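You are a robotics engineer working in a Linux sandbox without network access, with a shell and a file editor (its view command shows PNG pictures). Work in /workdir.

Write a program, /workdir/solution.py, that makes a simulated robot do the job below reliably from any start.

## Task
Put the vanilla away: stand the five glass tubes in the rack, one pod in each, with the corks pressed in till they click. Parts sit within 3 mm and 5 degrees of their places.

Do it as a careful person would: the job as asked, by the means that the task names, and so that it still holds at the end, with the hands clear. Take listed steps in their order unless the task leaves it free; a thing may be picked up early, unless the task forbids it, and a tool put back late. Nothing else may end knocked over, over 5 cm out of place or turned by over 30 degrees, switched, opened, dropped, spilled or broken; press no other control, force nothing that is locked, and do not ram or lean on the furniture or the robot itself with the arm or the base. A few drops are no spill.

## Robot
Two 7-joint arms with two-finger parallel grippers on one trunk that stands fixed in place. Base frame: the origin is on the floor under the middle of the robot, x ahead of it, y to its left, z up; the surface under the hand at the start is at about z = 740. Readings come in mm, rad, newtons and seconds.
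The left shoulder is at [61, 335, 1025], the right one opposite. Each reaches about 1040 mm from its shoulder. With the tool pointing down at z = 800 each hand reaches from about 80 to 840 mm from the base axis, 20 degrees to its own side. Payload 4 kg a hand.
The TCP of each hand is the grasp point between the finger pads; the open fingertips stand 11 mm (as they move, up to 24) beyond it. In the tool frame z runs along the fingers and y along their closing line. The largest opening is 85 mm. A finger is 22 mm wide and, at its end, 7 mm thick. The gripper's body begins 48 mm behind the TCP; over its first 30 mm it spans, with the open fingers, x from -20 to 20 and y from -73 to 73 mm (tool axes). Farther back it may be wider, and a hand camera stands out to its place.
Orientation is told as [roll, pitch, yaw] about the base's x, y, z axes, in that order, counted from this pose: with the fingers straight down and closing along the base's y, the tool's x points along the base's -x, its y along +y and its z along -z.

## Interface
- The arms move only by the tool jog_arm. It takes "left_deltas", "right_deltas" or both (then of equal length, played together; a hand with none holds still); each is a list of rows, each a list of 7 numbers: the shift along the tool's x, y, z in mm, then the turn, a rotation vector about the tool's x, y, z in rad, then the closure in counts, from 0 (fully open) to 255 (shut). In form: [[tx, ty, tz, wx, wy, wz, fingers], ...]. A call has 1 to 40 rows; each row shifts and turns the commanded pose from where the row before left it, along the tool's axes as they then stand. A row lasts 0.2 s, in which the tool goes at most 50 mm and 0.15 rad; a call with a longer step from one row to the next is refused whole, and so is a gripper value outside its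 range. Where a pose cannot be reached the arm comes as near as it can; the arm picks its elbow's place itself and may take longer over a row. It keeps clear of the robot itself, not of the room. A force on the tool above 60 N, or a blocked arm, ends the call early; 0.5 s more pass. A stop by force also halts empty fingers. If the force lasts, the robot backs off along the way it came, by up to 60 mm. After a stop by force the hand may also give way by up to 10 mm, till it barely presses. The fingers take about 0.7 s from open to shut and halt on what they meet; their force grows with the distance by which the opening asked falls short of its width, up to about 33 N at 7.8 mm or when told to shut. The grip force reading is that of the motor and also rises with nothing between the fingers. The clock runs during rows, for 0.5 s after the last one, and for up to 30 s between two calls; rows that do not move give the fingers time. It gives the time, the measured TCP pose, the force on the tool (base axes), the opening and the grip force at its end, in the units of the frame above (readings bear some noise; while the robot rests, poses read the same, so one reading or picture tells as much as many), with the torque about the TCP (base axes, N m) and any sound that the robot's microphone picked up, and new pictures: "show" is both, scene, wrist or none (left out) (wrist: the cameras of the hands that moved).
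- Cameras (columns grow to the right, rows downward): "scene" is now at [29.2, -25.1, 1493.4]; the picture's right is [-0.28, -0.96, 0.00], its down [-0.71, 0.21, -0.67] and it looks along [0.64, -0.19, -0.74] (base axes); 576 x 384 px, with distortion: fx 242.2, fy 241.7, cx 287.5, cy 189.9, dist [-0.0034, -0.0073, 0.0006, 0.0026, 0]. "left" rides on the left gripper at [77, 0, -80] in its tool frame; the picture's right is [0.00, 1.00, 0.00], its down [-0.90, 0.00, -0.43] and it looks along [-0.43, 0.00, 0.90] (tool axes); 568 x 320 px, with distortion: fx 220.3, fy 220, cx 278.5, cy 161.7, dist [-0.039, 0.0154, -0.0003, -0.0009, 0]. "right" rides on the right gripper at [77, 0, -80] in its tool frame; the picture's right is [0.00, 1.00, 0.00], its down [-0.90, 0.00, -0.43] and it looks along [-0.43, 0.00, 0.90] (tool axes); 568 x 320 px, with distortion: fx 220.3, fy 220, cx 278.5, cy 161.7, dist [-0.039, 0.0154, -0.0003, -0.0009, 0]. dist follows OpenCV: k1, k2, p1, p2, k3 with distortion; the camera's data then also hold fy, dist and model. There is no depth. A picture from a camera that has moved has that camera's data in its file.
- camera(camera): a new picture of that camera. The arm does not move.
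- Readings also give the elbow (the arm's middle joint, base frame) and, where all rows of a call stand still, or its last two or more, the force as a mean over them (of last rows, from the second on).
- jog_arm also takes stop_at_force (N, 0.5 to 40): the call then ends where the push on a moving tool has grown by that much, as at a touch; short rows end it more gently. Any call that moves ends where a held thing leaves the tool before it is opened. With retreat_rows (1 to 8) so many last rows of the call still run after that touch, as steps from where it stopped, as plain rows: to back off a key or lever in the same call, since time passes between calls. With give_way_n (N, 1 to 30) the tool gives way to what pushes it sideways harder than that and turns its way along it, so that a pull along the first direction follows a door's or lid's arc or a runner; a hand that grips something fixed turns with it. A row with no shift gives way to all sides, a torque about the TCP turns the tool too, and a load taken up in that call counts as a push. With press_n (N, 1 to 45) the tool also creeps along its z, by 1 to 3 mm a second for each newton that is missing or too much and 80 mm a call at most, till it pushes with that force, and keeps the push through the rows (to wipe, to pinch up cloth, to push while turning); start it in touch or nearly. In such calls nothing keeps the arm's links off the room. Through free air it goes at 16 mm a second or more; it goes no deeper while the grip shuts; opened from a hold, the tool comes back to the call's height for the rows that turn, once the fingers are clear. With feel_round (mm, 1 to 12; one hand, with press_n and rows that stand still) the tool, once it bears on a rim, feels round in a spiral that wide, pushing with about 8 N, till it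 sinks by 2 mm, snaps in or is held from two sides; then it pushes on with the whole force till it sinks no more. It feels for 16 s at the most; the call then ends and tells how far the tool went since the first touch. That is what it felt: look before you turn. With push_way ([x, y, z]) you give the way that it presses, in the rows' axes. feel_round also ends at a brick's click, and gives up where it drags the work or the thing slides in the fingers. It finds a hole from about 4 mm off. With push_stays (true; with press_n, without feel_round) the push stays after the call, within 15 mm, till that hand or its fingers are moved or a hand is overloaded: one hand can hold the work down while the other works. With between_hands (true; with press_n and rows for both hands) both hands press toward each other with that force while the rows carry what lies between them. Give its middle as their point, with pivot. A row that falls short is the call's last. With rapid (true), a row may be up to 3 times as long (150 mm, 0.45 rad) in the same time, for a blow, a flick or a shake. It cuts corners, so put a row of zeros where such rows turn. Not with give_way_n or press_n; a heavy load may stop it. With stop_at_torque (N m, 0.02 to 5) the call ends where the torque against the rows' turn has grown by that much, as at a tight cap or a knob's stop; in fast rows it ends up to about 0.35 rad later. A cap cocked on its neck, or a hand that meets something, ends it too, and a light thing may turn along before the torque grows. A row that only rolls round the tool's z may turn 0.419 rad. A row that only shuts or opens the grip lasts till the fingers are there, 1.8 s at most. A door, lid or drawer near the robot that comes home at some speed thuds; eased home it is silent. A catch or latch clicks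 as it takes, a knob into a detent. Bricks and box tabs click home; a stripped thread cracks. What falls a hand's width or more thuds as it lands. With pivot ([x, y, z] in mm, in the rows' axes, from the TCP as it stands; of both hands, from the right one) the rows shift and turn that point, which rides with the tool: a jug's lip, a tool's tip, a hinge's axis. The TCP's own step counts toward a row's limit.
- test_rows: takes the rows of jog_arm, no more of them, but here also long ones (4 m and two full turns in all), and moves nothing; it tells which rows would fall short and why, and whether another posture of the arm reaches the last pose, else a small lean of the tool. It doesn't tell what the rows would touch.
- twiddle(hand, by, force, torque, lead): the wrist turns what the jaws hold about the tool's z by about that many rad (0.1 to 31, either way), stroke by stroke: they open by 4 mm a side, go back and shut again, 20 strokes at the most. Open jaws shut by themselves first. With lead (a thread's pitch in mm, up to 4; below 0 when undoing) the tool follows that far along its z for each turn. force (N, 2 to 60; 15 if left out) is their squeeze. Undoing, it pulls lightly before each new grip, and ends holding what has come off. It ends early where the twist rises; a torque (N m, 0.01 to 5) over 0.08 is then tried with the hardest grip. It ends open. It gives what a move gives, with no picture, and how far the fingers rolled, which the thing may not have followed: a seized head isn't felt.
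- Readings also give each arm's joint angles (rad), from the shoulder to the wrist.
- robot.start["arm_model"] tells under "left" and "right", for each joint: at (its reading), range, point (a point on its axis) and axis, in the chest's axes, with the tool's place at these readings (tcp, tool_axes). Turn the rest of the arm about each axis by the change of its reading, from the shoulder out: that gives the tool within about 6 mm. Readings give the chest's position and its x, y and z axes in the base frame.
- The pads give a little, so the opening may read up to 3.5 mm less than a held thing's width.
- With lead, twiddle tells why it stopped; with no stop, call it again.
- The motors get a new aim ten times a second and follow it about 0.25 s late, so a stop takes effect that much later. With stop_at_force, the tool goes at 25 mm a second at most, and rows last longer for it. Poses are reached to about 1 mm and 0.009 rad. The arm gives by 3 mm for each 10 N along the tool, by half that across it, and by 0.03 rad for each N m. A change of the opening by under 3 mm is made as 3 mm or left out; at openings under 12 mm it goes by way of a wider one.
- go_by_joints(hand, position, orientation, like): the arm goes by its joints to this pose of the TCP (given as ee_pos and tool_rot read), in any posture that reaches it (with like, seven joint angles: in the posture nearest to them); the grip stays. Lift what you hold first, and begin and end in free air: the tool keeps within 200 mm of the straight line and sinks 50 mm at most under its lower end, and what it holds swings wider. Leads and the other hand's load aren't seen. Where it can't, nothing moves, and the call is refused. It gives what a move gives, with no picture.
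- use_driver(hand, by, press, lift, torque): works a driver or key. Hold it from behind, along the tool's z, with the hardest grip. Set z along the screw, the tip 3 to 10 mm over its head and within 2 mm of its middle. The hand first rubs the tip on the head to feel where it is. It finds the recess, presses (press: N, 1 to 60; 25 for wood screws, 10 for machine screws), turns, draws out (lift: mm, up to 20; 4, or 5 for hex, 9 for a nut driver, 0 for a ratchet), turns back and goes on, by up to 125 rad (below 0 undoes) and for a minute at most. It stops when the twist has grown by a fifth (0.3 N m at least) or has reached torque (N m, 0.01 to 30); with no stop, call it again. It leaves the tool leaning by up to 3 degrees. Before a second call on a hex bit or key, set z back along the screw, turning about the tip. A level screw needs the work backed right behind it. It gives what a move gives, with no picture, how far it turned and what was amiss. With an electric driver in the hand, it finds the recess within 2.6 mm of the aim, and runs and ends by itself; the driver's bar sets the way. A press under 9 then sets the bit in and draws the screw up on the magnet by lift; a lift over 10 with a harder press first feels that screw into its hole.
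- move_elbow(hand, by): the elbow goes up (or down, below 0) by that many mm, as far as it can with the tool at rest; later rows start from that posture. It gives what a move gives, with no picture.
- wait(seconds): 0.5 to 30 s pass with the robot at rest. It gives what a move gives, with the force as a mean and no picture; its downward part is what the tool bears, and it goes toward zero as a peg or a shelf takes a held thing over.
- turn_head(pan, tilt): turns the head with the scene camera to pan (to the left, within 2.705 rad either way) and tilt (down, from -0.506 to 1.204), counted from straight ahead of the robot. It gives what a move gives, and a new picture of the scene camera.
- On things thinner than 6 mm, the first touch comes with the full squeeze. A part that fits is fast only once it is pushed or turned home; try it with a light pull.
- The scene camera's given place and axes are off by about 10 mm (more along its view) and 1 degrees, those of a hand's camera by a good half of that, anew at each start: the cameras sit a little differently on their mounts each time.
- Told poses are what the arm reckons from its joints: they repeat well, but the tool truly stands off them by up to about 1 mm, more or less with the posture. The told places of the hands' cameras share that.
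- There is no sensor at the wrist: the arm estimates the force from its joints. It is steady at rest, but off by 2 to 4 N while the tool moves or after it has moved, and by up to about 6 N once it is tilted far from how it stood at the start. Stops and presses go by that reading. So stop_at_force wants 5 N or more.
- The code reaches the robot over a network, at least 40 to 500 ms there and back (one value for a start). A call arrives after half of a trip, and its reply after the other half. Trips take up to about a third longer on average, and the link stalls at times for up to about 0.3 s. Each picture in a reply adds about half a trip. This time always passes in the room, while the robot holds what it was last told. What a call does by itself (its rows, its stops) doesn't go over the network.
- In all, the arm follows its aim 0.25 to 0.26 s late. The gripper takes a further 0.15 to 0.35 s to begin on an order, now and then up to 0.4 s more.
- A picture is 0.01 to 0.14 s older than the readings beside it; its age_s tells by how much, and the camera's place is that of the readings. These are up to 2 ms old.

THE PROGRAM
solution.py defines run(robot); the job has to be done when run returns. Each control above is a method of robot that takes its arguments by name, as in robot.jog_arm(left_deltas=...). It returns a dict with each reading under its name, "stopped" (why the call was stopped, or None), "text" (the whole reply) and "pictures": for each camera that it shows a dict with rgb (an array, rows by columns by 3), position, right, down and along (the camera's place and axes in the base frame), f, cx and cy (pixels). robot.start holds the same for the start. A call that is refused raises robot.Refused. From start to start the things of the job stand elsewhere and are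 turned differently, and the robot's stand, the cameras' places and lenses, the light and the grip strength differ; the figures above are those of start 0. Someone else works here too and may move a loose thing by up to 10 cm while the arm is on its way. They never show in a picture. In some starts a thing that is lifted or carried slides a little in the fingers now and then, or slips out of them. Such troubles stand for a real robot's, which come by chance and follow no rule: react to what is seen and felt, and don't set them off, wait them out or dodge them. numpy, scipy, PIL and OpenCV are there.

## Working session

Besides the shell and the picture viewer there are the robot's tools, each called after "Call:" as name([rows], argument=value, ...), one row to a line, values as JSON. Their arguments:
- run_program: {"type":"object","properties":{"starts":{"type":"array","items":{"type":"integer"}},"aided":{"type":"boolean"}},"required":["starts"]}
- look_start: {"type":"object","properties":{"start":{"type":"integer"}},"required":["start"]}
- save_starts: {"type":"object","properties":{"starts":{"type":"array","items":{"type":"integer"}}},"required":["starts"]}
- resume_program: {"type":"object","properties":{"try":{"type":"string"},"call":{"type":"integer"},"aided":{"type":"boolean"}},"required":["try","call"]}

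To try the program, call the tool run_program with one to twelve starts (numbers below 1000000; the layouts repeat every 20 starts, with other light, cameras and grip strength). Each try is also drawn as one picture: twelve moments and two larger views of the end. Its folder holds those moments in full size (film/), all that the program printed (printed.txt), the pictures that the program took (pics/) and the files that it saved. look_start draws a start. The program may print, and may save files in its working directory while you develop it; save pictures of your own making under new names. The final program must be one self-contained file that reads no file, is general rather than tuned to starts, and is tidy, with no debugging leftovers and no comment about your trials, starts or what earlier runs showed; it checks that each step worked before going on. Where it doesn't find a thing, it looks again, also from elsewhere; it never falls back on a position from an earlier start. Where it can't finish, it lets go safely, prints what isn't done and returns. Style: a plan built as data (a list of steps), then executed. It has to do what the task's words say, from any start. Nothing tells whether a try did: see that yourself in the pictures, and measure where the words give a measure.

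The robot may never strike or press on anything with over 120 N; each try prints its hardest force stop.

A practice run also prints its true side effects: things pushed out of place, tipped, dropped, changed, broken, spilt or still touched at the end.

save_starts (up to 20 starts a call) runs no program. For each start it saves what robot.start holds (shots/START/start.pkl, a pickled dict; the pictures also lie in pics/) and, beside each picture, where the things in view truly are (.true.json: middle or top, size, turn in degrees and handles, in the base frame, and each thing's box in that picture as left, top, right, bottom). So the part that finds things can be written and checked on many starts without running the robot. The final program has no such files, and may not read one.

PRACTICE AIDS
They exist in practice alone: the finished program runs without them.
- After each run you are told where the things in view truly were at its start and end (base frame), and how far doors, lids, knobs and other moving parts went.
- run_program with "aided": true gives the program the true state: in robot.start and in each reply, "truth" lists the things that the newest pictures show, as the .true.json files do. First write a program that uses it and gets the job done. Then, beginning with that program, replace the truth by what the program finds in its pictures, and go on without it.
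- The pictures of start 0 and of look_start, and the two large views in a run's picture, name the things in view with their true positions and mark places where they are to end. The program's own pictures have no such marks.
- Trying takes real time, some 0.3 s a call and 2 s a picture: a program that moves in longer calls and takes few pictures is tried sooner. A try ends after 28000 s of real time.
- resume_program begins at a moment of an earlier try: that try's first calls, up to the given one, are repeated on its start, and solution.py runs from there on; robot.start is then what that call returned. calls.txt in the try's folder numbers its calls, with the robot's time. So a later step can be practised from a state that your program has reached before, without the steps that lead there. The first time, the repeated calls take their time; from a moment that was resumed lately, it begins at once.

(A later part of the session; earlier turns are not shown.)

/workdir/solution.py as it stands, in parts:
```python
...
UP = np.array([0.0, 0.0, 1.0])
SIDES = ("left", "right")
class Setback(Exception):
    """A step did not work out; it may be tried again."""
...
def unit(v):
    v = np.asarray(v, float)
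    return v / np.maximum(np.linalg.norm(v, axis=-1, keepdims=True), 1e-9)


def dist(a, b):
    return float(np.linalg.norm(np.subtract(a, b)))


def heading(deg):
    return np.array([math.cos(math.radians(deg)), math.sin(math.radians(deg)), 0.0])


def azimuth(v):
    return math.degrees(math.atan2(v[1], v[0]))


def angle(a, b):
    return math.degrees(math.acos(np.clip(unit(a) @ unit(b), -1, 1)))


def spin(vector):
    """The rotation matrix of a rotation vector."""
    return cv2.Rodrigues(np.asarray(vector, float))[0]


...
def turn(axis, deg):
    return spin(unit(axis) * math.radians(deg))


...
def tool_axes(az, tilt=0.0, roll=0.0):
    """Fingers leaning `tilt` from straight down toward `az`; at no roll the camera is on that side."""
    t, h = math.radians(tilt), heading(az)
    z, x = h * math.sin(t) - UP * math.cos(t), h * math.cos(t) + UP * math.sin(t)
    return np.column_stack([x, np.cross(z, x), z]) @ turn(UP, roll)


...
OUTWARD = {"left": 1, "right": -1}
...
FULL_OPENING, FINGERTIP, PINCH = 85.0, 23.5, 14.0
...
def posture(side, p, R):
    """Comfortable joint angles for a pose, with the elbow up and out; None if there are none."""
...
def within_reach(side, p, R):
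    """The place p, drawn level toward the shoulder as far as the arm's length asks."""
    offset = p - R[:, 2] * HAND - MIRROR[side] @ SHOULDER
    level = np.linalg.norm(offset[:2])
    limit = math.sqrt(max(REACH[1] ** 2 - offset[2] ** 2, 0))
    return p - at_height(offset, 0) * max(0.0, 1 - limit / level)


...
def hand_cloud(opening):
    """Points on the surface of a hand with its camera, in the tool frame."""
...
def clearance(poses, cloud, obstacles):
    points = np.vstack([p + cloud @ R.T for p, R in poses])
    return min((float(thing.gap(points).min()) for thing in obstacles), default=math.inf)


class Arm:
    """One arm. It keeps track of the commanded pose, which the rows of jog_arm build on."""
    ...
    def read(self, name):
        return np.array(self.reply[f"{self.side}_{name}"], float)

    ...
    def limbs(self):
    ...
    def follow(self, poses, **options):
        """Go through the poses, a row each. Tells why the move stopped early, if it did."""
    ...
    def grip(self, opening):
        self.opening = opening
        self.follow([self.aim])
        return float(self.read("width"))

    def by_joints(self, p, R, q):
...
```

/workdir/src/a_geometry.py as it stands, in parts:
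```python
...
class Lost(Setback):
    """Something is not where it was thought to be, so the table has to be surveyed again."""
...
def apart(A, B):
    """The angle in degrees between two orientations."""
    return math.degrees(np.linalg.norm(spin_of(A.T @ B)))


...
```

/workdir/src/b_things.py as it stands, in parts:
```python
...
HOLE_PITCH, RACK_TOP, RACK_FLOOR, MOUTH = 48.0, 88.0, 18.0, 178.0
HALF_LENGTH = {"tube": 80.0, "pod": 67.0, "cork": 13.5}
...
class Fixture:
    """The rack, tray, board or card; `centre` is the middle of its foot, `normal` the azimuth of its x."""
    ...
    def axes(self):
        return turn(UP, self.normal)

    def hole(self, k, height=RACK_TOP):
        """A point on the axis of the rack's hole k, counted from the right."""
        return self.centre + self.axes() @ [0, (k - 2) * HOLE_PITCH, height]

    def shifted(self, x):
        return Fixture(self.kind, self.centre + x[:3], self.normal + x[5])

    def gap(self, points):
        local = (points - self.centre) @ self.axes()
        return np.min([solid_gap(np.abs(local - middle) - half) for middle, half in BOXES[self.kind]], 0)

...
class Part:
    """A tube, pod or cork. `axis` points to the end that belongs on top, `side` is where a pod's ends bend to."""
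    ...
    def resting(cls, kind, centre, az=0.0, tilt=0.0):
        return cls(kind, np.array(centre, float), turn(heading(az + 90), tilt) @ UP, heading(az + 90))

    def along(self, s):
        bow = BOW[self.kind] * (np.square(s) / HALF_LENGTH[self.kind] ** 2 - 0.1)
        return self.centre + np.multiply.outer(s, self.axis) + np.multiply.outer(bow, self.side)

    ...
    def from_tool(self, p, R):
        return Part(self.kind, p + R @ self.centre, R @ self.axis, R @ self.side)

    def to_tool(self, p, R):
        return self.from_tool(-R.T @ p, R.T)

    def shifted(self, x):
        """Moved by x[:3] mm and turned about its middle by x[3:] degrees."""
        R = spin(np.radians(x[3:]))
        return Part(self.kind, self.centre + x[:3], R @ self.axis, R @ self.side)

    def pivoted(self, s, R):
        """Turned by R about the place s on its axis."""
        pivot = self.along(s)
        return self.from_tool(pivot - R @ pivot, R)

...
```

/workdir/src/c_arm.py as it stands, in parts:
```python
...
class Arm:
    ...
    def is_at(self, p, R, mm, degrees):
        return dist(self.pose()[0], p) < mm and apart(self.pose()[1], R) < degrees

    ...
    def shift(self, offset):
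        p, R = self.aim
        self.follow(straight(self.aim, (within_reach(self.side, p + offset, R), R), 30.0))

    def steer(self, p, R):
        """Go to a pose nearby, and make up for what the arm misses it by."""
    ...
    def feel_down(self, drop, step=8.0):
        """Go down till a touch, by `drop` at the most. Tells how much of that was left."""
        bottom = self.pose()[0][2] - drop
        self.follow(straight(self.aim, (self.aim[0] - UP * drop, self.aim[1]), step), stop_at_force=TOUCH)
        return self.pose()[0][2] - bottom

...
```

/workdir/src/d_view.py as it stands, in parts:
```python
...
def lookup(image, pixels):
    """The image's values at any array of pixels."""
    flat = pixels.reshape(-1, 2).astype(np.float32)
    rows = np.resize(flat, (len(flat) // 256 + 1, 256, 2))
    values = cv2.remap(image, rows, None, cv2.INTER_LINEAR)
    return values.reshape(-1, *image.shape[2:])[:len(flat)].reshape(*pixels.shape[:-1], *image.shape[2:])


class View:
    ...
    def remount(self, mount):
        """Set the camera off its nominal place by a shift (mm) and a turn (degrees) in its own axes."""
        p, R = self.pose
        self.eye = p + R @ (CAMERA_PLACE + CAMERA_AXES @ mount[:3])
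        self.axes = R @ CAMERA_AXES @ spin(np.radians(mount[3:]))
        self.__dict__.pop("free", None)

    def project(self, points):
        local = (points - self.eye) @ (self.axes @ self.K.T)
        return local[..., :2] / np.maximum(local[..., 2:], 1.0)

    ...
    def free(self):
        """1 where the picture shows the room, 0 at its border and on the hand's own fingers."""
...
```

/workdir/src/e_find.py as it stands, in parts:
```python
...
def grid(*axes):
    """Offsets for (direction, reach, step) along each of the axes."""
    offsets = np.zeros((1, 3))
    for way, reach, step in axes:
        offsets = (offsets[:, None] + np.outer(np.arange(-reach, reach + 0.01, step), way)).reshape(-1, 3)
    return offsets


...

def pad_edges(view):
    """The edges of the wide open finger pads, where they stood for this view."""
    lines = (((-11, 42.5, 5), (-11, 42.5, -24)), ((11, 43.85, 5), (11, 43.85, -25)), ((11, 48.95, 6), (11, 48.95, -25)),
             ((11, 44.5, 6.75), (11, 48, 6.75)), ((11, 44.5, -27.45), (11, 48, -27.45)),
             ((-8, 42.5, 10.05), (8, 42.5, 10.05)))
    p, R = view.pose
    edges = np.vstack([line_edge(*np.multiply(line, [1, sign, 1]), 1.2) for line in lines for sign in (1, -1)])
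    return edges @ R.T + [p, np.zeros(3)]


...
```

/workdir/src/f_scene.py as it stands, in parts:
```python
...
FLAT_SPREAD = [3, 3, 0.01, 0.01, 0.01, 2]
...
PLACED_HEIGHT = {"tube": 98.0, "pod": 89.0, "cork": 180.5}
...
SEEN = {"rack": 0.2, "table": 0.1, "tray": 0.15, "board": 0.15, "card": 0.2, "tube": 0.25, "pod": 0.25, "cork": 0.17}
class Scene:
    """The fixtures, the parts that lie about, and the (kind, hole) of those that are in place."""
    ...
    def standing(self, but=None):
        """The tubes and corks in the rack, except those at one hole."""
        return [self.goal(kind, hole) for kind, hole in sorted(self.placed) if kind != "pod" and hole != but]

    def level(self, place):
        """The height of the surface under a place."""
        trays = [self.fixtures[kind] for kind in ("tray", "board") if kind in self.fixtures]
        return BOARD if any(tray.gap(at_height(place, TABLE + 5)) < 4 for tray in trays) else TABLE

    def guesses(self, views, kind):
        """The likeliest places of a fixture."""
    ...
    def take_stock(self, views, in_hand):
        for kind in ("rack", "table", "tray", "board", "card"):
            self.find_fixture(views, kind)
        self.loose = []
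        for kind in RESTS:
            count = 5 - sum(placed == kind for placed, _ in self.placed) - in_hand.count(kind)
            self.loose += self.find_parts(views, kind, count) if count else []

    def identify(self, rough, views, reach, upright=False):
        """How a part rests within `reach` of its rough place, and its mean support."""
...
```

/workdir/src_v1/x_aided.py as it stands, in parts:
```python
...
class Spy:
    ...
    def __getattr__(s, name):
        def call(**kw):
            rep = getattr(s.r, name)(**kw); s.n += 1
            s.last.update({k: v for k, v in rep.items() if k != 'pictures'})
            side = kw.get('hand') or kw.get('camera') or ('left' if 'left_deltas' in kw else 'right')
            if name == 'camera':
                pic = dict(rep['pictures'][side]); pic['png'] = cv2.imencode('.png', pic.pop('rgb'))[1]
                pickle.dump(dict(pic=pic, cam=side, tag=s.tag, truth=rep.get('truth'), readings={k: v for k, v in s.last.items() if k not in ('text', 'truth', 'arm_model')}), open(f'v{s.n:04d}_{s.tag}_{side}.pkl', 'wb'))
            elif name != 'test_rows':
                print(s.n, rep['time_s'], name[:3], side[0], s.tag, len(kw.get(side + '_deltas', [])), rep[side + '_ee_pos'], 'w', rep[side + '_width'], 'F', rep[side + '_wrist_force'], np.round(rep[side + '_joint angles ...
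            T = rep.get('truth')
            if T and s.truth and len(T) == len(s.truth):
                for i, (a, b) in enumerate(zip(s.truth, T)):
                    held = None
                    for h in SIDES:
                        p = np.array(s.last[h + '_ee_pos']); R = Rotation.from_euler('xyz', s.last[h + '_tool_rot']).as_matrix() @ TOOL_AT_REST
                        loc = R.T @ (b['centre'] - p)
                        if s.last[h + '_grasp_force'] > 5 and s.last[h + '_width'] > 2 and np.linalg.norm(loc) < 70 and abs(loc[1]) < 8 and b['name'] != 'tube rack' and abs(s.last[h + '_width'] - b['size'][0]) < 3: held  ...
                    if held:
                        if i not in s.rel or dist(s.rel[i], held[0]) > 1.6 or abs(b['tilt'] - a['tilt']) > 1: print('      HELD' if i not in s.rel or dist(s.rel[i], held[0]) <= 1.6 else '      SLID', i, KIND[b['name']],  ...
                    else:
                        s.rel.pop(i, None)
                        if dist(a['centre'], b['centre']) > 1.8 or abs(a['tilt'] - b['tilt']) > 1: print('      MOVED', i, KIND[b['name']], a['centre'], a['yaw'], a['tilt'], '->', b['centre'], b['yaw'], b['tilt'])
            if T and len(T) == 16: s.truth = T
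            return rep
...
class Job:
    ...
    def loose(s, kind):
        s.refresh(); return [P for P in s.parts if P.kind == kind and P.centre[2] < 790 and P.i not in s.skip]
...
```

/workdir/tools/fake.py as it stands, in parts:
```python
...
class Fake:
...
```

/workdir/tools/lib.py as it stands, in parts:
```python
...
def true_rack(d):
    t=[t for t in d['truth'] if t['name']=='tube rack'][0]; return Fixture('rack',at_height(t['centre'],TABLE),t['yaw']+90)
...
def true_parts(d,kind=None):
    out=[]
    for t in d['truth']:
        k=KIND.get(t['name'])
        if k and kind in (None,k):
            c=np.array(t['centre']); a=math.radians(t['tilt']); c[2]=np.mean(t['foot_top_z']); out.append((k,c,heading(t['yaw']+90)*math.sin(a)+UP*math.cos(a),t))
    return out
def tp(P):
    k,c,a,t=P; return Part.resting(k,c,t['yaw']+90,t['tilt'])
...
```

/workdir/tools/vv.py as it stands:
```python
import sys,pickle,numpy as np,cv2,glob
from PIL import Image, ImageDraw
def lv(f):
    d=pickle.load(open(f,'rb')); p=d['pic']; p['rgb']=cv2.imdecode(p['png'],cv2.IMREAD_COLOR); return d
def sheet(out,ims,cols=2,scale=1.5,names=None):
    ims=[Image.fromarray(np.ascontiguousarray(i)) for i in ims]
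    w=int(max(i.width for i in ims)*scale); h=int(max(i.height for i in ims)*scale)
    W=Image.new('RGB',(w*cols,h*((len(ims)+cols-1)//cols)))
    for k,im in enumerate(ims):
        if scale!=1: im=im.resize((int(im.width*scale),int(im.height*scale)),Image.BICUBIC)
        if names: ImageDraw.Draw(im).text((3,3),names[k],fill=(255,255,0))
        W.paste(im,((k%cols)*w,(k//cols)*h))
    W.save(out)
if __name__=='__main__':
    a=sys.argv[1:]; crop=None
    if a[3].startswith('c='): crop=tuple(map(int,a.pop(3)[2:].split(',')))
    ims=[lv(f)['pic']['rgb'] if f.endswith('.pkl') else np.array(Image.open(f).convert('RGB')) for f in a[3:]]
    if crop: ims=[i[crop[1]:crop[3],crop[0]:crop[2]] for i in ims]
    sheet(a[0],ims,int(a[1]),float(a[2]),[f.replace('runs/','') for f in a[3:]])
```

```bash
cd /workdir && cat > src/g_grasp.py <<'EOF'


# ---------------------------------------------------------------- ways to take and to place a part

GRAB = {"tube": 25.0, "pod": 25.5, "cork": 6.0}
OPENING = {"tube": 35.0, "pod": 22.0, "cork": 39.0}
GRIP_WIDTH = {"tube": (21.0, 27.0), "pod": (3.5, 11.0), "cork": (23.5, 29.0)}
ENTRY = {"tube": RACK_TOP, "pod": MOUTH, "cork": MOUTH}
HOVER, FINGER_HALF_WIDTH = 22.0, 11.0
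# From which side the hand comes to the rack: degrees off its normal, toward the arm's own side.
SWINGS = (45, 55, 35, 65, 20, 75, 0, 90, -20)
# With less bend than this (rad) the wrist is near its singularity and strays from straight lines.
WRIST_BEND = 0.3


@dataclass(eq=False)
class Grasp:
    """A pose to close the fingers in, and the part as they will then hold it, in the tool frame."""
    side: str
    p: np.ndarray
    R: np.ndarray
    held: Part


def pinched(part):
    """A part in the tool frame as the closing pads leave it: centred between them and parallel to them."""
    s = GRAB[part.kind]
    tangent = unit(part.along(s + 1) - part.along(s - 1))
    part = part.pivoted(s, spin(np.cross(tangent, unit(tangent * [1, 0, 1]))))
    return part.shifted([0, -part.along(s)[1], 0, 0, 0, 0])


def upright_tilt(held):
    """The hand's tilt at which the held part stands upright."""
    return math.degrees(math.atan2(held.axis[0], -held.axis[2]))


def styles(part):
    """The hand's (flip, tilt, bank about the part's axis) for which the pads close across the part."""
    if part.kind != "cork":
        return product((0, 180) if part.kind == "pod" else (0,), (0, -12, 8), (0, 8, -8, 15, -15, 25, -25))
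    if part.lying:
        return product((0, 180), (0, -15, 15, -30, 30, 45), (0, 15, -15))
    return product((0,), (12, 25) if part.axis[2] > 0 else (45, -30), range(-180, 180, 30))


def grasps(part, obstacles, like=None):
    """The grasps of a part that are within reach and touch nothing else, the best first."""
    near = [thing for thing in obstacles if thing is not part and thing.gap(part.centre) < 220]
    cloud, rated = hand_cloud(round(OPENING[part.kind])), []
    for flip, tilt, bank in styles(part):
        R = turn(part.axis, bank) @ tool_axes(part.az + flip, tilt)
        taken = replace(part, axis=-part.axis) if part.kind == "pod" and flip else part
        for shallow in (0, 3, 5.5, 8):
            p = taken.along(GRAB[part.kind]) - R[:, 2] * PINCH + UP * shallow
            room = clearance([(p + UP * z, R) for z in (0, 15, 35, 70)], cloud, near)
            if room > 0.4:
                break
        for side in SIDES:
            postures = [posture(side, p + UP * z, R) for z in (0, 30)]
            if room > 0.4 and all(q is not None for q in postures):
                grasp = Grasp(side, p, R, pinched(taken.to_tool(p, R)))
                cost = 1.2 * shallow - min(room, 5) + 0.04 * angle(R[:, 2], -UP) + 0.01 * abs(azimuth(R[:, 0]))
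                cost += 2 * (abs(postures[0][5]) < WRIST_BEND) - 0.01 * OUTWARD[side] * p[1]
                cost += 0.03 * abs(upright_tilt(grasp.held)) * (part.kind == "cork")
                if like:
                    cost += 0.03 * apart(like.R, R) + 2 * (side != like.side)
                rated.append((cost, grasp))
    return [grasp for _, grasp in sorted(rated, key=lambda entry: entry[0])]


def depth(held):
    """How far the held part's foot has to go in beyond its entry; a pod goes as far as the fingers let it."""
    if held.kind == "pod":
        return (UP * PINCH - held.foot) @ held.axis - FINGER_HALF_WIDTH
    return ENTRY[held.kind] - PLACED_HEIGHT[held.kind] + HALF_LENGTH[held.kind] - (held.kind == "cork")


def handy(side, poses, cloud, obstacles, margin, bend=0.0):
    """Whether the arm reaches all these poses, and keeps the margin there."""
    postures = (posture(side, *pose) for pose in poses)
    return all(q is not None and abs(q[5]) >= bend for q in postures) and clearance(poses, cloud, obstacles) > margin


def placing(side, held, scene, hole):
    """The best pose that holds the part upright just over its entry, or None."""
    tilt, cloud = upright_tilt(held), hand_cloud(round(OPENING[held.kind]))
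    if not -70 < tilt < 105:
        return None
    for bend, swing in product((WRIST_BEND, 0), SWINGS):
        R = tool_axes(scene.rack.normal - OUTWARD[side] * swing + 180 * (tilt < -20), tilt)
        R = spin(np.cross(R @ held.axis, UP)) @ R
        p = scene.rack.hole(hole, ENTRY[held.kind] + HOVER) - R @ held.foot
        column = [(p - UP * z, R) for z in (-15, HOVER, HOVER + depth(held) - 7)]
        if handy(side, column, cloud, scene.obstacles(but=hole), 3, bend):
            return p, R
    return None


def resting_place(arm, scene):
    """A pose that sets the held part down on a free spot: a cork as near upright as may be, the others flat."""
    held, cloud = arm.held, np.vstack([hand_cloud(60), arm.held.cloud()])
    tilt = np.clip(upright_tilt(held), -30, 45) if held.kind == "cork" else upright_tilt(held) - 90
    spots = sorted(product(range(420, 760, 25), range(-450, 451, 25)), key=lambda s: dist(s, (540, OUTWARD[arm.side] * 130)))
    for spot in (at_height(spot, TABLE) for spot in spots):
        if scene.fixtures["table"].gap(spot - UP * 50) > -49 or scene.fixtures["tray"].gap(spot) < 40:
            continue
        for az in (0, -45, 45, -90, 90):
            R = tool_axes(az + 180 * (tilt < -20), tilt)
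            p = at_height(spot - R @ held.centre, scene.level(spot) - (cloud @ R.T)[:, 2].min())
            raised = [(p + UP * z, R) for z in (26, 60)]
            if posture(arm.side, p, R) is not None and handy(arm.side, raised, cloud, scene.obstacles(), 25):
                return p, R
    raise Setback(f"no free spot for the {held.kind}")
EOF
cat > src/h_job.py <<'EOF'


# ---------------------------------------------------------------- the job

# Where each hand's camera surveys the table from, as (x, y toward the arm's own side).
LOOKOUTS = ((450, 330), (450, 110), (700, 110), (700, 330), (700, 510), (450, 510))
# How each hand's camera looks at the rack to be calibrated, as (swing, tilt, roll, distance).
CALIBRATION_LOOKS = ((20, 15, 0, 230), (40, 20, 80, 230), (30, 20, -70, 230), (50, 60, 0, 210))
PRESS_EDGE, PRESS_TILT, PRESS_LIMIT = np.array([-FINGER_HALF_WIDTH, 0, FINGERTIP]), 25, 40.0


class Job:
    """The two arms, what is known of the table, and the actions that the plan is made of."""

    def __init__(self, robot):
        self.arms = {side: Arm(robot, side) for side in SIDES}
        self.scene, self.stale, self.surveys, self.tries = Scene(), True, 0, 0

    def other(self, arm):
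        return next(other for other in self.arms.values() if other is not arm)

    def holder(self):
        return next((arm for arm in self.arms.values() if arm.held), None)

    def nearest_first(self, place):
        return sorted(self.arms.values(), key=lambda arm: -OUTWARD[arm.side] * place[1])

    # moving through free air

    def way(self, arm, p, R, opening):
        """The lowest sweep to the pose that keeps clear of everything, or None."""
        obstacles, cloud = self.scene.obstacles() + self.other(arm).limbs(), arm.cloud(opening)
        margins = [min(4, clearance([pose], cloud, obstacles) - 1.5) for pose in (arm.aim, (p, R))]
        lowest = (max if self.stale else min)(p[2], arm.aim[0][2])
        for height in np.arange(lowest, max(lowest, 1120) + 21, 20):
            legs = arm.sweep(p, R, height)
            if legs and all(not leg or clearance(leg, cloud, obstacles) > margin
                            for leg, margin in zip(legs, (margins[0], 20, margins[1]))):
                if min((a + cloud @ B.T)[:, 2].min() for a, B in legs[1]) > TABLE + 55:
                    return legs
        return None

    def travel(self, arm, p, R, opening=None):
        """Sweep to the pose; the other hand, if empty, makes room first."""
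        other, opening = self.other(arm), arm.opening if opening is None or arm.held else opening
        if not other.held and (clearance([(p, R), (p - UP * 80, R)], arm.cloud(opening), other.limbs()) < 25
                               or not self.way(arm, p, R, opening)):
            self.park(other)
        self.sweep(arm, p, R, opening)

    def sweep(self, arm, p, R, opening):
        legs = self.way(arm, p, R, opening)
        if legs is None:
            raise Setback(f"no free way for the {arm.side} hand")
        rise, cross, sink = legs
        arm.opening = opening
        arm.follow(rise + cross)
        q = posture(arm.side, *cross[-1])
        if abs(arm.read("joint angles")[2] - q[2]) > 0.7 or not arm.is_at(*cross[-1], 12, 5):
            if clearance(cross[-1:], arm.cloud(), self.scene.obstacles()) > 45:
                arm.by_joints(*cross[-1], q)
        if not arm.is_at(*cross[-1], 12, 5):
            raise Setback(f"the {arm.side} arm does not reach its pose")
        arm.follow(sink)

    def park(self, arm):
        p, R = np.array([470.0, OUTWARD[arm.side] * 430, 1030]), tool_axes(0, 15)
        if not arm.is_at(p, R, 20, 10):
            self.sweep(arm, p, R, arm.opening)

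    def go_to_one_of(self, arm, poses, opening, margin=15):
        """Travel to the first of the poses that is within reach and free. Tells whether there was one."""
        other = self.other(arm)
        obstacles = self.scene.obstacles() + (other.limbs() if other.held else [])
        for p, R in poses:
            if handy(arm.side, [(p, R)], arm.cloud(opening), obstacles, margin):
                self.travel(arm, p, R, opening)
                return True
        return False

    # looking

    def survey(self):
        """Pictures of the whole table from above, each time from somewhat other places."""
        R, views = tool_axes(0, 25), []
        aside = heading(137 * self.surveys) * min(self.surveys, 1) * 30
        self.surveys += 1
        for arm, (x, y) in product(self.arms.values(), LOOKOUTS):
            eye = np.array([x, OUTWARD[arm.side] * y, 1150 if arm.held else 1085]) + aside
            if self.go_to_one_of(arm, [(within_reach(arm.side, eye - R @ CAMERA_PLACE, R), R)], FULL_OPENING):
                views.append(arm.look())
        return views

    def calibrate(self):
        """Find the rack, learn from it how the hands' cameras sit, and find everything else."""
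        self.scene, self.stale = Scene(), True
        views, racks = self.survey(), []
        rough = self.scene.fixtures["rack"] = self.scene.guesses(views, "rack")[0]
        for arm in self.arms.values():
            out, looks = OUTWARD[arm.side], []
            for swing, tilt, roll, distance in CALIBRATION_LOOKS:
                R = tool_axes(-out * (swing + 5 * self.tries), tilt, out * roll)
                p = rough.hole(2) - R @ (unit([-0.3, 0, 0.95]) * distance + CAMERA_PLACE)
                if self.go_to_one_of(arm, [(p, R), (p + UP * 30, R)], FULL_OPENING):
                    looks.append(arm.look())
            self.park(arm)
            if len(looks) < 2:
                raise Lost("the rack is out of reach")
            arm.mount, rack, support = calibrate(looks, rough)
            if support < SEEN["rack"]:
                raise Lost("the rack was not found")
            racks.append(rack)
            views += looks
        if dist(racks[0].centre, racks[1].centre) > 4:
            raise Lost("the two cameras disagree about the rack")
        for view in views:
            view.remount(self.arms[view.side].mount)
        self.scene.fixtures["rack"] = racks[0].toward(racks[1], 0.5)
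        self.scene.take_stock(views, [])
        self.stale = False

    def refresh(self):
        if self.stale:
            self.scene.take_stock(self.survey(), [arm.held.kind for arm in self.arms.values() if arm.held])
            self.stale = False

    def witness(self, arm, hole):
        """A picture of the hole from this arm's side, as a list that is empty where it can't get there."""
        out, rack, poses = OUTWARD[arm.side], self.scene.rack, []
        for distance, swing in product((185, 230), np.roll((45, 30, 60), -self.tries)):
            az = rack.normal - out * swing
            R = tool_axes(az - out * 5, 40, out * 90)
            poses.append((rack.hole(hole, RACK_TOP + 205) - heading(az) * distance - R @ CAMERA_PLACE, R))
        return [arm.look()] if self.go_to_one_of(arm, poses, 10) else []

    def is_in_place(self, arms, kind, hole):
        """Look whether a part is in its place: at a cork from above, at the others from the side."""
        tilt, distance, height = (PRESS_TILT, 25, MOUTH + 75) if kind == "cork" else (90, 110, 145)
        rack = self.scene.rack
        for arm, swing in product(arms, np.roll(SWINGS[:5], -self.tries).tolist() + [*SWINGS[5:]]):
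            az = rack.normal - OUTWARD[arm.side] * swing
            if self.go_to_one_of(arm, [(rack.hole(hole, height) - heading(az) * distance, tool_axes(az, tilt))], 70):
                return self.scene.shows(arm.look(), kind, hole)
        raise Setback(f"hole {hole + 1} can't be looked at")

    # taking

    def choose_grasp(self, part, hole, like=None):
        """The best grasp from which the part can go to its place, else the best at all, else None."""
        options = grasps(part, self.scene.obstacles(), like)
        direct = (grasp for grasp in options if placing(grasp.side, grasp.held, self.scene, hole))
        return next(direct, options[0] if options else None)

    def take(self, kind, hole):
        for part in self.scene.loose:
            if part.kind == kind and (grasp := self.choose_grasp(part, hole)):
                break
        else:
            raise Lost(f"no {kind} was found that can be taken")
        arm, R, opening = self.arms[grasp.side], grasp.R, OPENING[kind]
        asides = [(within_reach(arm.side, part.centre - R @ [-5, y, z], R), R)
                  for z in (115, 160, 210) for y in np.array([-90, 90]) * (-1) ** self.tries * OUTWARD[arm.side]]
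        views = [arm.look()] if self.go_to_one_of(arm, asides, opening, 22) else []
        for _ in range(4):
            if views:
                part = self.scene.look_again(part, views[:1] + views[1:][-1:])
                hovered, grasp = grasp, self.choose_grasp(part, hole, grasp)
                if grasp is None:
                    raise Lost(f"the {kind} can't be taken where it lies")
                if len(views) > 1 and grasp.side == arm.side and dist(grasp.p, hovered.p) < 8 and apart(grasp.R, hovered.R) < 8:
                    return self.close_on(arm, part, grasp)
            arm = self.arms[grasp.side]
            self.travel(arm, within_reach(arm.side, grasp.p + UP * 70, grasp.R), grasp.R, opening)
            views.append(arm.look())
        raise Lost(f"the {kind} is seen differently at each look")

    def close_on(self, arm, part, grasp):
        kind = part.kind
        arm.steer(grasp.p + UP * 28, grasp.R)
        try:
            if arm.feel_down(28) > 4:
                raise Setback(f"something is in the way of the fingers at the {kind}")
            arm.steer(at_height(grasp.p, max(grasp.p[2], arm.pose()[0][2] + 0.5 * (arm.reply["stopped"] is not None))), grasp.R)
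            self.scene.check(part, arm.look())
            p, R = arm.pose()
            if not GRIP_WIDTH[kind][0] < arm.grip(0) < GRIP_WIDTH[kind][1]:
                arm.grip(OPENING[kind])
                raise Lost(f"the fingers did not close on a {kind}")
            self.scene.loose.remove(part)
            arm.held = pinched(grasp.held.from_tool(grasp.p, grasp.R).to_tool(p, R))
        finally:
            arm.shift(UP * 50)
        return arm

    # placing

    def line_up(self, arm, hole):
        """Bring the held part over its entry, and see how it sits in the fingers and where the rack stands."""
        for looks in range(5):
            pose = placing(arm.side, arm.held, self.scene, hole)
            if pose is None:
                return False
            if looks and arm.is_at(*pose, 7, 5):
                arm.steer(*pose)
                return True
            self.travel(arm, *pose)
            views = self.witness(self.other(arm), hole) if abs(upright_tilt(arm.held)) > 35 else []
            views.append(arm.look())
            self.scene.follow_rack(views, arm.limbs())
            arm.held = self.scene.in_hand(arm.held, arm.pose(), views, GRAB[arm.held.kind])
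        raise Setback(f"the {arm.held.kind} is seen differently at each look")

    def insert(self, arm):
        """Lower the held part into its place, let go and draw back."""
        kind, top = arm.held.kind, arm.aim[0]
        beyond = {"tube": 6, "pod": 0, "cork": 4}[kind]
        short = arm.feel_down(HOVER + depth(arm.held) + beyond, 4 if kind == "cork" else 10) - beyond
        if short > 5:
            arm.shift(top - arm.aim[0])
            raise Setback(f"the {kind} met something {short:.0f} mm above its place")
        arm.held = None
        arm.grip(OPENING[kind] - 4)
        arm.shift(UP * 10 - arm.aim[1][:, 2] * 45)

    def set_down(self, arm):
        p, R = resting_place(arm, self.scene)
        self.travel(arm, within_reach(arm.side, p + UP * 60, R), R)
        arm.steer(p + UP * 25, R)
        arm.feel_down(28, 4)
        part, arm.held = arm.held.from_tool(*arm.pose()), None
        arm.grip(60)
        arm.shift(UP * 70)
        self.scene.loose.insert(0, Part.resting(part.kind, part.centre, azimuth(part.axis), 90))

    def put(self, kind, hole):
        """Fetch a part and put it in its place; one that lies awkwardly is first set down another way."""
        arms = self.nearest_first(self.scene.rack.hole(hole))
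        if (kind, hole) in self.scene.placed:
            return
        if not (self.tries and not self.holder() and self.is_in_place(arms, kind, hole)):
            self.refresh()
            arm = self.holder() or self.take(kind, hole)
            if not self.line_up(arm, hole):
                self.set_down(arm)
                raise Setback(f"the {kind} had to be set down to be taken anew")
            self.insert(arm)
            self.scene.placed.add((kind, hole))
            if not self.is_in_place([arm, self.other(arm)], kind, hole):
                self.scene.placed.remove((kind, hole))
                raise Lost(f"the {kind} is not seen in its place")
        self.scene.placed.add((kind, hole))

    def press(self, hole):
        """Press a cork in with the shut fingertips till it clicks."""
        self.put("cork", hole)
        self.refresh()
        top = self.scene.goal("cork", hole).top
        for arm, swing in product(self.nearest_first(top), SWINGS):
            R = tool_axes(self.scene.rack.normal - OUTWARD[arm.side] * swing, PRESS_TILT)
            p = top + UP * 15 - R @ PRESS_EDGE
            if handy(arm.side, [(p + UP * z, R) for z in (-10, 30)], hand_cloud(0), self.scene.obstacles(), 2):
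                break
        else:
            raise Setback(f"cork {hole + 1} is out of reach")
        self.travel(arm, p + UP * 20, R, 0)
        arm.steer(p, R)
        start, idle, arm.heard = arm.aim[0], arm.read("wrist_force")[2], ""
        try:
            if abs(arm.feel_down(23, 4) - 8) > 5:
                self.scene.placed.remove(("cork", hole))
                raise Lost("the cork is not felt where it should be")
            while "snap" not in arm.heard:
                if arm.read("wrist_force")[2] - idle > PRESS_LIMIT or start[2] - arm.aim[0][2] > 45:
                    raise Setback("the cork did not click")
                arm.shift(-UP * 2.5)
        finally:
            arm.shift(start + UP * 20 - arm.aim[0])

    def let_go(self):
        if arm := self.holder():
            self.set_down(arm)

    def withdraw(self):
        self.let_go()
        for arm in self.arms.values():
            self.park(arm)


# ---------------------------------------------------------------- the plan

TRIES = 6


@dataclass
class Step:
    name: str
    action: object
    arguments: tuple = ()
    needs: tuple = ()


def make_plan():
    """Tubes go in toward the left arm's side and pods toward the right arm's, so that the hands pass over nothing."""
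    look = Step("find the rack and the parts", Job.calibrate)
    tubes = [Step(f"stand a tube in hole {k + 1}", Job.put, ("tube", k), (look,)) for k in range(5)]
    pods = [Step(f"put a pod in tube {k + 1}", Job.put, ("pod", k), (tubes[k],)) for k in range(5)]
    plan = [look, *tubes, *reversed(pods)]
    for k in range(5):
        cork = Step(f"set a cork in tube {k + 1}", Job.put, ("cork", k), (pods[k],))
        plan += [cork, Step(f"press the cork of tube {k + 1} till it clicks", Job.press, (k,), (cork,))]
    return plan + [Step("take the hands clear", Job.withdraw)]


def attempt(robot, job, step):
    """Try a step till it works or the tries are used up. Tells whether it worked."""
    for job.tries in range(TRIES):
        try:
            step.action(job, *step.arguments)
            return True
        except (Setback, robot.Refused) as trouble:
            print(f"{step.name}: {trouble}")
            job.stale |= isinstance(trouble, Lost)
    return False


def run(robot):
    job, plan, done = Job(robot), make_plan(), []
    for step in plan:
        if all(need in done for need in step.needs) and attempt(robot, job, step):
            done.append(step)
        else:
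            attempt(robot, job, Step("let go", Job.let_go))
    missing = [step.name for step in plan if step not in done]
    print("Not done: " + "; ".join(missing) if missing else "All five tubes are filled and corked.")
EOF
python - <<'EOF'
s=open('/workdir/src/b_things.py').read()
s=s.replace('''    def gap(self, points):
        local = (points - self.centre) @ self.axes()
''','''    def toward(self, other, share):
        return self.shifted(share * np.r_[other.centre - self.centre, 0, 0, other.normal - self.normal])

    def gap(self, points):
        local = (points - self.centre) @ self.axes()
''')
open('/workdir/src/b_things.py','w').write(s)
s=open('/workdir/src/f_scene.py').read()
s=s.replace('''    def level(self, place):''','''    def obstacles(self, but=None):
        return [*self.fixtures.values(), *self.loose, *self.standing(but)]

    def level(self, place):''')
s+='''
    def look_again(self, part, views):
        """A loose part as close views show it; the last of them has to bear it out."""
        found = self.identify(part, views, 9)[0]
        self.loose[self.loose.index(part)] = found
        self.check(found, views[-1])
        return found

    def check(self, part, view):
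        """Make sure that a loose part lies where it is thought to."""
        offsets = grid((X, 1.5, 0.75), (Y, 1.5, 0.75))
        if best_fit([part], [view], [self.rack], offsets, [1, 1, 0.3, 0.1, 0.1, 0.5])[1] < SEEN[part.kind]:
            self.doubts.append(part.centre)
            raise Lost(f"the {part.kind} is not where it was seen")

    def follow_rack(self, views, solids):
        """Keep up with the rack where it has been nudged."""
        offsets = grid((X, 4, 1), (Y, 4, 1))
        found, support = best_fit([self.rack], views, [*solids, *self.standing()], offsets, FLAT_SPREAD)
        if support < SEEN["rack"]:
            raise Lost("the rack is not where it was seen")
        self.fixtures["rack"] = self.rack.toward(found, 1.0 if dist(found.centre, self.rack.centre) > 3 else 0.5)

    def in_hand(self, held, pose, views, pivot):
        """How the held part sits in the fingers, where it may have slid or turned."""
        part, R = held.from_tool(*pose), pose[1]
        rivals = [part.pivoted(pivot, turn(R[:, 1], a)) for a in (-8, -4, 0, 4, 8)]
        offsets = grid((R[:, 0], 9, 1), (R[:, 2], 7, 1))
        spread = [3, 0.5, 3, 0.3, 3, 2 if held.kind == "pod" else 0.3]
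        found, support = best_fit(rivals, views, [self.rack], offsets, spread, np.kron(np.eye(2), R.T))
        return found.to_tool(*pose) if support > SEEN[held.kind] and dist(found.foot, part.foot) > 3 else held

    def shows(self, view, kind, hole):
        """Whether a view from nearby shows a part in its place."""
        goal = self.goal(kind, hole)
        if kind == "pod":
            return darkness(view, goal) > 0.3
        offsets = grid((X, 2, 1), (Y, 2, 1))
        return best_fit([goal], [view], [self.rack], offsets, [2, 2, 2, 1, 1, 0.1])[1] > SEEN[kind]
'''
open('/workdir/src/f_scene.py','w').write(s)
s=open('/workdir/src/e_find.py').read()
s=s.replace('''def pad_edges(view):''','''def darkness(view, pod):
    """How much darker than beside it the darkest stripe is in the clear glass round a pod's place."""
    across = unit(np.cross(UP, view.eye - pod.centre))
    window = pod.centre + grid((UP, 9, 1.5), (across, 18, 1)) + UP * 28
    profile = np.median(lookup(view.tint, view.project(window)).mean(-1).reshape(13, -1), 0)
    return float(np.median(np.r_[profile[:4], profile[-4:]]) - np.convolve(profile[9:-9], np.ones(4) / 4, "valid").min())


def pad_edges(view):''')
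open('/workdir/src/e_find.py','w').write(s)
EOF
mkdir -p dev && git mv -k src/x_aided.py dev/ 2>/dev/null; mv -f src/x_aided.py dev/x_aided_old.py
cat > dev/spy.py <<'EOF'


# ================= development only: logs against the truth, saves pictures
import pickle, time, traceback
KIND = {'glass tube': 'tube', 'whole vanilla pod': 'pod', 'cork stopper': 'cork', 'tube rack': 'rack'}
np.set_printoptions(suppress=True, precision=1, linewidth=200)
class Spy:
    def __init__(s, robot):
        s.r, s.start, s.Refused = robot, robot.start, robot.Refused; s.n = 0; s.last = dict(robot.start); s.tags = []; s.truth = None; s.job = None
        s.f = open('log.txt', 'w'); s.step = ''
    def log(s, *a):
        print(*a, file=s.f, flush=True)
    def __getattr__(s, name):
        def call(**kw):
            rep = getattr(s.r, name)(**kw); s.n += 1
            s.last.update({k: v for k, v in rep.items() if k != 'pictures'})
            side = kw.get('hand') or kw.get('camera') or ('left' if 'left_deltas' in kw else 'right')
            tag = s.tags[-1] if s.tags else ''
            if name == 'camera':
                pic = dict(rep['pictures'][side]); pic['png'] = cv2.imencode('.png', pic.pop('rgb'))[1]; s.truth = rep.get('truth')
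                J = s.job; flat = lambda t: None if t is None else dict(vars(t))
                state = dict(mount=J.arms[side].mount, fixtures={k: flat(v) for k, v in J.scene.fixtures.items()}, loose=[flat(p) for p in J.scene.loose], placed=set(J.scene.placed), held={h: flat(a.held) for h, a in J.arms.items()}, step=s.step)
                pickle.dump(dict(pic=pic, cam=side, tag=tag, truth=s.truth, state=state, readings={k: v for k, v in s.last.items() if k not in ('text', 'truth', 'arm_model')}), open(f'v{s.n:04d}_{tag}_{side}.pkl', 'wb'))
                s.log(f'  {s.n} PIC {tag} {side}')
            else:
                s.log(' ', s.n, rep['time_s'], name[:3], side[0], tag, len(kw.get(side + '_deltas', [])), rep[side + '_ee_pos'], 'w', rep[side + '_width'], 'F', rep[side + '_wrist_force'], np.round(rep[side + '_joint angles'], 2).tolist(), (rep['stopped'] or '')[:60], ('HEARD ' + str(rep['heard'])) if rep.get('heard') else '')
                if rep.get('heard') and rep['heard'] != 'snap': print('   heard', rep['heard'], 'at call', s.n, s.step, tag)
            return rep
        return call
    def err(s, thing):
        T = [t for t in s.truth or [] if KIND.get(t['name']) == thing.kind]
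        if not T: return ''
        t = min(T, key=lambda t: dist(t['centre'], thing.centre)); c = np.array(t['centre']); c[2] = np.mean(t['foot_top_z'])
        if thing.kind == 'rack': return f"err {(thing.centre - c)[:2]} {thing.normal - t['yaw'] - 90:.1f}"
        a = math.radians(t['tilt']); ax = heading(t['yaw'] + 90) * math.sin(a) + UP * math.cos(a); e = angle(ax, thing.axis)
        if thing.kind == 'pod' and e > 90: ax, e = -ax, 180 - e
        return f"err {thing.centre - c} {e:.1f}deg foot {thing.centre - c - (thing.axis - ax) * HALF_LENGTH[thing.kind]} (tilt {t['tilt']})"
SPY = None
def tagged(cls, name, tag=None, after=None):
    f = getattr(cls, name)
    def g(self, *a, **k):
        if tag: SPY.tags.append(tag)
        try: r = f(self, *a, **k)
        finally:
            if tag: SPY.tags.pop()
        if after: after(self, r, *a)
        return r
    setattr(cls, name, g)
for _n in ('survey', 'calibrate', 'witness', 'is_in_place', 'take', 'close_on', 'line_up', 'insert', 'set_down', 'press', 'park'): tagged(Job, _n, _n.replace('_', ''))
tagged(Scene, 'take_stock', after=lambda sc, r, *a: [SPY.log('STOCK', P.kind, P.centre, round(getattr(P, 'normal', None) or 0, 1)) for P in [*sc.fixtures.values(), *sc.loose]])
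tagged(Scene, 'follow_rack', after=lambda sc, r, *a: SPY.log('RACK', SPY.err(sc.rack)))
tagged(Scene, 'in_hand', after=lambda sc, r, held, pose, *a: SPY.log('HELD', held.kind, 'kept' if r is held else 'ADOPTED', 'prior', SPY.err(held.from_tool(*pose))))
tagged(Arm, 'feel_down', after=lambda arm, r, drop, *a: SPY.log('FEEL', SPY.tags[-1], arm.held.kind if arm.held else '', f'drop {drop:.1f} left {r:.1f}'))
_bf, _cal, _dk, _attempt, _run = best_fit, calibrate, darkness, attempt, run
def best_fit(*a, **k):
    r = _bf(*a, **k); import sys; fr = sys._getframe(1); who = fr.f_code.co_name
    if who == 'identify': who = fr.f_back.f_code.co_name
    SPY.log('FIT', who, r[0].kind, f'{r[1]:.2f}', r[0].centre, '' if isinstance(r[0], Fixture) else f'tilt {angle(r[0].axis, UP):.0f}', SPY.err(r[0]) if who != 'find_parts' else '')
    return r
def calibrate(*a):
    r = _cal(*a); SPY.log('CAL', r[0].round(2).tolist(), f'{r[2]:.2f}', SPY.err(r[1]), len(a[0])); return r
def darkness(*a):
    r = _dk(*a); SPY.log('DARK', f'{r:.2f}', SPY.err(a[1])); return r
def attempt(robot, job, step):
    SPY.job = job; SPY.step = step.name; SPY.log('STEP', step.name, 'cpu %.0f' % time.process_time())
    act = step.action
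    def action(*a):
        try: return act(*a)
        except Exception as e:
            SPY.log('TROUBLE', type(e).__name__, e); print('   [call %d]' % SPY.n, end=' '); raise
    return _attempt(robot, job, replace(step, action=action))
def run(robot):
    global SPY
    SPY = Spy(robot)
    try: _run(SPY)
    except Exception: traceback.print_exc(); SPY.log(traceback.format_exc())
    print('calls', SPY.n, 'time', SPY.last['time_s'], 'cpu %.0f' % time.process_time())
EOF
cat > build.sh <<'EOF'
#!/bin/sh
# build.sh [dev]: joins the sources to solution.py; "dev" appends the logging wrapper
cd /workdir && cat src/[a-w]_*.py > solution.py && [ "$1" = dev ] && cat dev/spy.py >> solution.py
python -m pyflakes solution.py 2>/dev/null; python -c "import ast;ast.parse(open('/workdir/solution.py').read())" && wc -l /workdir/solution.py
EOF
chmod +x build.sh; cp solution.py dev/solution_aided_old.py; ./build.sh dev
```

```text
1480 /workdir/solution.py
```

```bash
cd /workdir && cat > tools/dry.py <<'EOF'
# kinematic dry run of the job with the vision replaced by the truth
import sys,os,warnings; warnings.simplefilter('ignore')
exec(open('/workdir/tools/lib.py').read())
import fake
def main(n):
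    F=fake.Fake(n); d=dict(truth=F.T)
    def parts(): 
        out=[]
        for P in true_parts(d):
            Q=tp(P)
            if Q.kind=='cork' and Q.axis[2]>.99: Q=Part.resting('cork',Q.centre)
            out.append(Q)
        return out
    rack=true_rack(d); P0=parts()
    def mid(kind):
        Q=[P for P in P0 if P.kind==kind]; return at_height(np.mean([P.centre for P in Q],0),TABLE),Q[0].az
    c,a=mid('pod'); fx=dict(rack=rack,table=Fixture('table',np.array([min(450,min(P.centre[0] for P in P0)-15)+350,0,TABLE]),0),tray=Fixture('tray',*mid('tube')),board=Fixture('board',c-heading(a)*41,a),card=Fixture('card',rack.centre+X*215,0))
    Arm.look=lambda s: 1
    Scene.guesses=lambda s,v,k:[rack]
    globals()['calibrate']=lambda l,r:(np.zeros(6),rack,.5)
    def ts(s,v,h): s.fixtures.update(fx); s.loose=[P for P in parts() if P.centre[2]<790]
    Scene.take_stock=ts
    Scene.look_again=lambda s,p,v:p
    Scene.check=Scene.follow_rack=lambda s,*a:None
    Scene.in_hand=lambda s,h,*a:h
    Scene.shows=lambda *a:True
    class V: 
        side='left'
        def remount(s,m): pass
    Arm.look=lambda s: V()
    fd=FD; lg=[]
    def feel(s,drop,step=8):
        if drop==23: s.heard='snap'; fd(s,15); return 8
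        if s.held:
            r=fd(s,drop-4); q=s.read('joint angles'); lg.append(f"{s.held.kind[0]}{s.side[0]} t{upright_tilt(s.held):.0f} sw{-OUTWARD[s.side]*(azimuth(s.aim[1][:,2])-rack.normal):.0f} q6={q[5]:.1f}"); return r
        r=fd(s,drop); lg.append(f"[{azimuth(s.aim[1][:,0]):.0f},{angle(s.aim[1][:,2],-UP):.0f},{s.read('joint angles')[5]:.1f}]"); return r
    Arm.feel_down=feel
    gj=F.go_by_joints; cnt=[0]
    def g(**k): cnt[0]+=1; return gj(**k)
    F.go_by_joints=g
    ja=F.jog_arm
    def j(**k):
        h='left' if 'left_deltas' in k else 'right'
        if k[h+'_deltas'][-1][6]==255 and h not in F.held and F.cmd[h][0][2]>850: k[h+'_deltas'][-1][6]=254
        return ja(**k)
    F.jog_arm=j
    t=time.time(); run(F); print(n,'sim %.0f'%F.t,'cpu %.0f'%(time.time()-t),'joints',cnt[0],' '.join(lg))
FD=Arm.feel_down
for n in map(int,sys.argv[1:]): main(n)
EOF
(timeout 550 python tools/dry.py 0 4 > /tmp/d1.txt 2>&1 &) ; timeout 550 python tools/dry.py 17 6; sleep 5; cat /tmp/d1.txt
```

```text
Traceback (most recent call last):
  File "/workdir/src/h_job.py", line 186, in close_on
    if not GRIP_WIDTH[kind][0] < arm.grip(0) < GRIP_WIDTH[kind][1]:
                                 ~~~~~~~~^^^
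  File "/workdir/src/c_arm.py", line 204, in grip
    self.follow([self.aim])
    ~~~~~~~~~~~^^^^^^^^^^^^
  File "/workdir/src/c_arm.py", line 168, in follow
    if self.take_reply(self.robot.jog_arm(**{f"{self.side}_deltas": rows}, **options), (p0, R0)):
                       ~~~~~~~~~~~~~~~~~~^^^^^^^^^^^^^^^^^^^^^^^^^^^^^^^^^^^^^^^^^^^^
  File "/workdir/tools/dry.py", line 45, in j
    return ja(**k)
  File "/workdir/tools/fake.py", line 37, in jog_arm
    r=s.rep()
  File "/workdir/tools/fake.py", line 20, in rep
    t,c,a=s.held[h]; c=P+R@c; a=R@a; t['centre']=c.round(1).tolist(); t['tilt']=round(np.degrees(np.arccos(min(1,a[2])))); t['foot_top_z']=[c[2],c[2]]; t['yaw']=np.degrees(np.arctan2(a[1],a[0]))-90
                                                                                ~~~~~^^^^^^^^^^^^^^^^^^^^^^^^^^^^^^^^^^^^
ValueError: cannot convert float NaN to integer

During handling of the above exception, another exception occurred:

Traceback (most recent call last):
  File "/workdir/tools/dry.py", line 49, in <module>
    for n in map(int,sys.argv[1:]): main(n)
                                    ~~~~^^^
  File "/workdir/tools/dry.py", line 47, in main
    t=time.time(); run(F); print(n,'sim %.0f'%F.t,'cpu %.0f'%(time.time()-t),'joints',cnt[0],' '.join(lg))
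                   ~~~^^^
  File "/workdir/src/h_job.py", line 329, in run
    if all(need in done for need in step.needs) and attempt(robot, job, step):
                                                    ~~~~~~~^^^^^^^^^^^^^^^^^^
  File "/workdir/src/h_job.py", line 318, in attempt
    step.action(job, *step.arguments)
    ~~~~~~~~~~~^^^^^^^^^^^^^^^^^^^^^^
  File "/workdir/src/h_job.py", line 242, in put
    arm = self.holder() or self.take(kind, hole)
                           ~~~~~~~~~^^^^^^^^^^^^
  File "/workdir/src/h_job.py", line 171, in take
    return self.close_on(arm, part, grasp)
           ~~~~~~~~~~~~~^^^^^^^^^^^^^^^^^^
  File "/workdir/src/h_job.py", line 192, in close_on
    arm.shift(UP * 50)
    ~~~~~~~~~^^^^^^^^^
  File "/workdir/src/c_arm.py", line 181, in shift
    self.follow(straight(self.aim, (within_reach(self.side, p + offset, R), R), 30.0))
    ~~~~~~~~~~~^^^^^^^^^^^^^^^^^^^^^^^^^^^^^^^^^^^^^^^^^^^^^^^^^^^^^^^^^^^^^^^^^^^^^^^
  File "/workdir/src/c_arm.py", line 168, in follow
    if self.take_reply(self.robot.jog_arm(**{f"{self.side}_deltas": rows}, **options), (p0, R0)):
                       ~~~~~~~~~~~~~~~~~~^^^^^^^^^^^^^^^^^^^^^^^^^^^^^^^^^^^^^^^^^^^^
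  File "/workdir/tools/dry.py", line 45, in j
    return ja(**k)
  File "/workdir/tools/fake.py", line 37, in jog_arm
    r=s.rep()
  File "/workdir/tools/fake.py", line 20, in rep
    t,c,a=s.held[h]; c=P+R@c; a=R@a; t['centre']=c.round(1).tolist(); t['tilt']=round(np.degrees(np.arccos(min(1,a[2])))); t['foot_top_z']=[c[2],c[2]]; t['yaw']=np.degrees(np.arctan2(a[1],a[0]))-90
                                                                                ~~~~~^^^^^^^^^^^^^^^^^^^^^^^^^^^^^^^^^^^^
ValueError: cannot convert float NaN to integer
```

```bash
cd /workdir && sed -i 's/np.arccos(min(1,a\[2\]))/np.arccos(np.clip(a[2],-1,1))/' tools/fake.py && cat /tmp/d1.txt; timeout 550 python tools/dry.py 17 6; cat /tmp/d1.txt
```

```text
set a cork in tube 3: the cork had to be set down to be taken anew
set a cork in tube 4: the fingers did not close on a cork
All five tubes are filled and corked.
17 sim 529 cpu 30 joints 16 [-5,0,1.0] tl t90 sw45 q6=-1.7 [-5,0,0.9] tl t90 sw45 q6=-1.7 [-5,0,1.0] tl t90 sw45 q6=-1.8 [-5,0,1.0] tl t90 sw45 q6=-1.8 [-5,0,1.0] tl t90 sw55 q6=-1.5 [0,0,0.9] pr t90 sw45 q6=-1.6 [0,0,1.0] pr t90 sw45 q6=-1.5 [0,0,1.0] pr t90 sw0 q6=-1.9 [0,0,1.0] pr t90 sw45 q6=-1.2 [0,0,1.0] pr t90 sw45 q6=-0.9 [0,12,0.3] cr t12 sw45 q6=1.0 [0,12,0.4] cr t12 sw45 q6=1.0 [1,45,-0.5] cr t-135 sw-3 q6=1.0 [-180,15,0.9] [90,12,1.1] cr t12 sw45 q6=1.1
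put a pod in tube 4: no free way for the right hand
put a pod in tube 2: no free way for the right hand
All five tubes are filled and corked.
6 sim 508 cpu 26 joints 11 [8,0,1.0] tl t90 sw45 q6=-1.3 [8,0,1.0] tl t90 sw45 q6=-1.3 [8,0,1.0] tl t90 sw45 q6=-1.2 [8,0,1.0] tl t90 sw45 q6=-1.2 [8,0,1.1] tl t90 sw45 q6=-1.1 [-2,0,1.2] pr t90 sw45 q6=-1.5 [-2,0,1.0] pr t90 sw45 q6=-1.6 [-2,0,1.0] pr t90 sw45 q6=-1.6 [-2,0,1.1] pr t90 sw45 q6=-1.6 [-2,0,1.0] pr t90 sw45 q6=-1.5 [0,12,0.8] cl t12 sw45 q6=1.4 [0,12,0.5] cr t12 sw45 q6=1.1 [0,12,0.2] cr t12 sw45 q6=1.2 [0,12,0.5] cr t12 sw45 q6=1.3 [0,12,0.9] cr t12 sw45 q6=1.3
All five tubes are filled and corked.
0 sim 489 cpu 26 joints 11 [-7,0,1.1] tl t90 sw45 q6=-1.5 [-7,0,1.1] tl t90 sw45 q6=-1.6 [-7,0,1.0] tl t90 sw45 q6=-1.7 [-7,0,1.0] tl t90 sw45 q6=-1.7 [-7,0,1.1] tl t90 sw45 q6=-1.7 [-1,0,1.1] pr t90 sw45 q6=-1.4 [-1,0,1.1] pr t90 sw45 q6=-1.2 [-1,0,1.0] pr t90 sw45 q6=-1.0 [-1,0,1.0] pr t90 sw45 q6=-0.7 [-1,0,1.1] pr t90 sw45 q6=-0.5 [-30,12,0.7] cr t12 sw45 q6=1.3 [0,12,0.4] cr t12 sw45 q6=1.2 [0,12,0.9] cr t12 sw45 q6=1.2 [0,12,0.6] cr t12 sw45 q6=1.3 [0,12,0.4] cr t12 sw45 q6=1.3
put a pod in tube 2: no free way for the right hand
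All five tubes are filled and corked.
4 sim 521 cpu 26 joints 11 [0,0,1.1] tl t90 sw45 q6=-1.4 [0,0,1.0] tl t90 sw45 q6=-1.3 [0,0,1.0] tl t90 sw45 q6=-1.1 [0,0,1.0] tl t90 sw45 q6=-0.9 [-0,8,0.9] tl t90 sw45 q6=-0.7 [-10,0,1.3] pr t90 sw45 q6=-1.4 [-10,0,1.1] pr t90 sw45 q6=-1.5 [-10,0,1.1] pr t90 sw45 q6=-1.5 [-10,0,1.1] pr t90 sw45 q6=-1.6 [-10,0,1.0] pr t90 sw45 q6=-1.6 [0,12,0.6] cr t12 sw45 q6=1.2 [0,12,0.3] cr t12 sw45 q6=1.3 [-90,12,0.9] cr t12 sw45 q6=1.3 [0,12,0.7] cl t12 sw45 q6=1.2 [-86,0,1.1] cr t-69 sw-0 q6=-1.1
```

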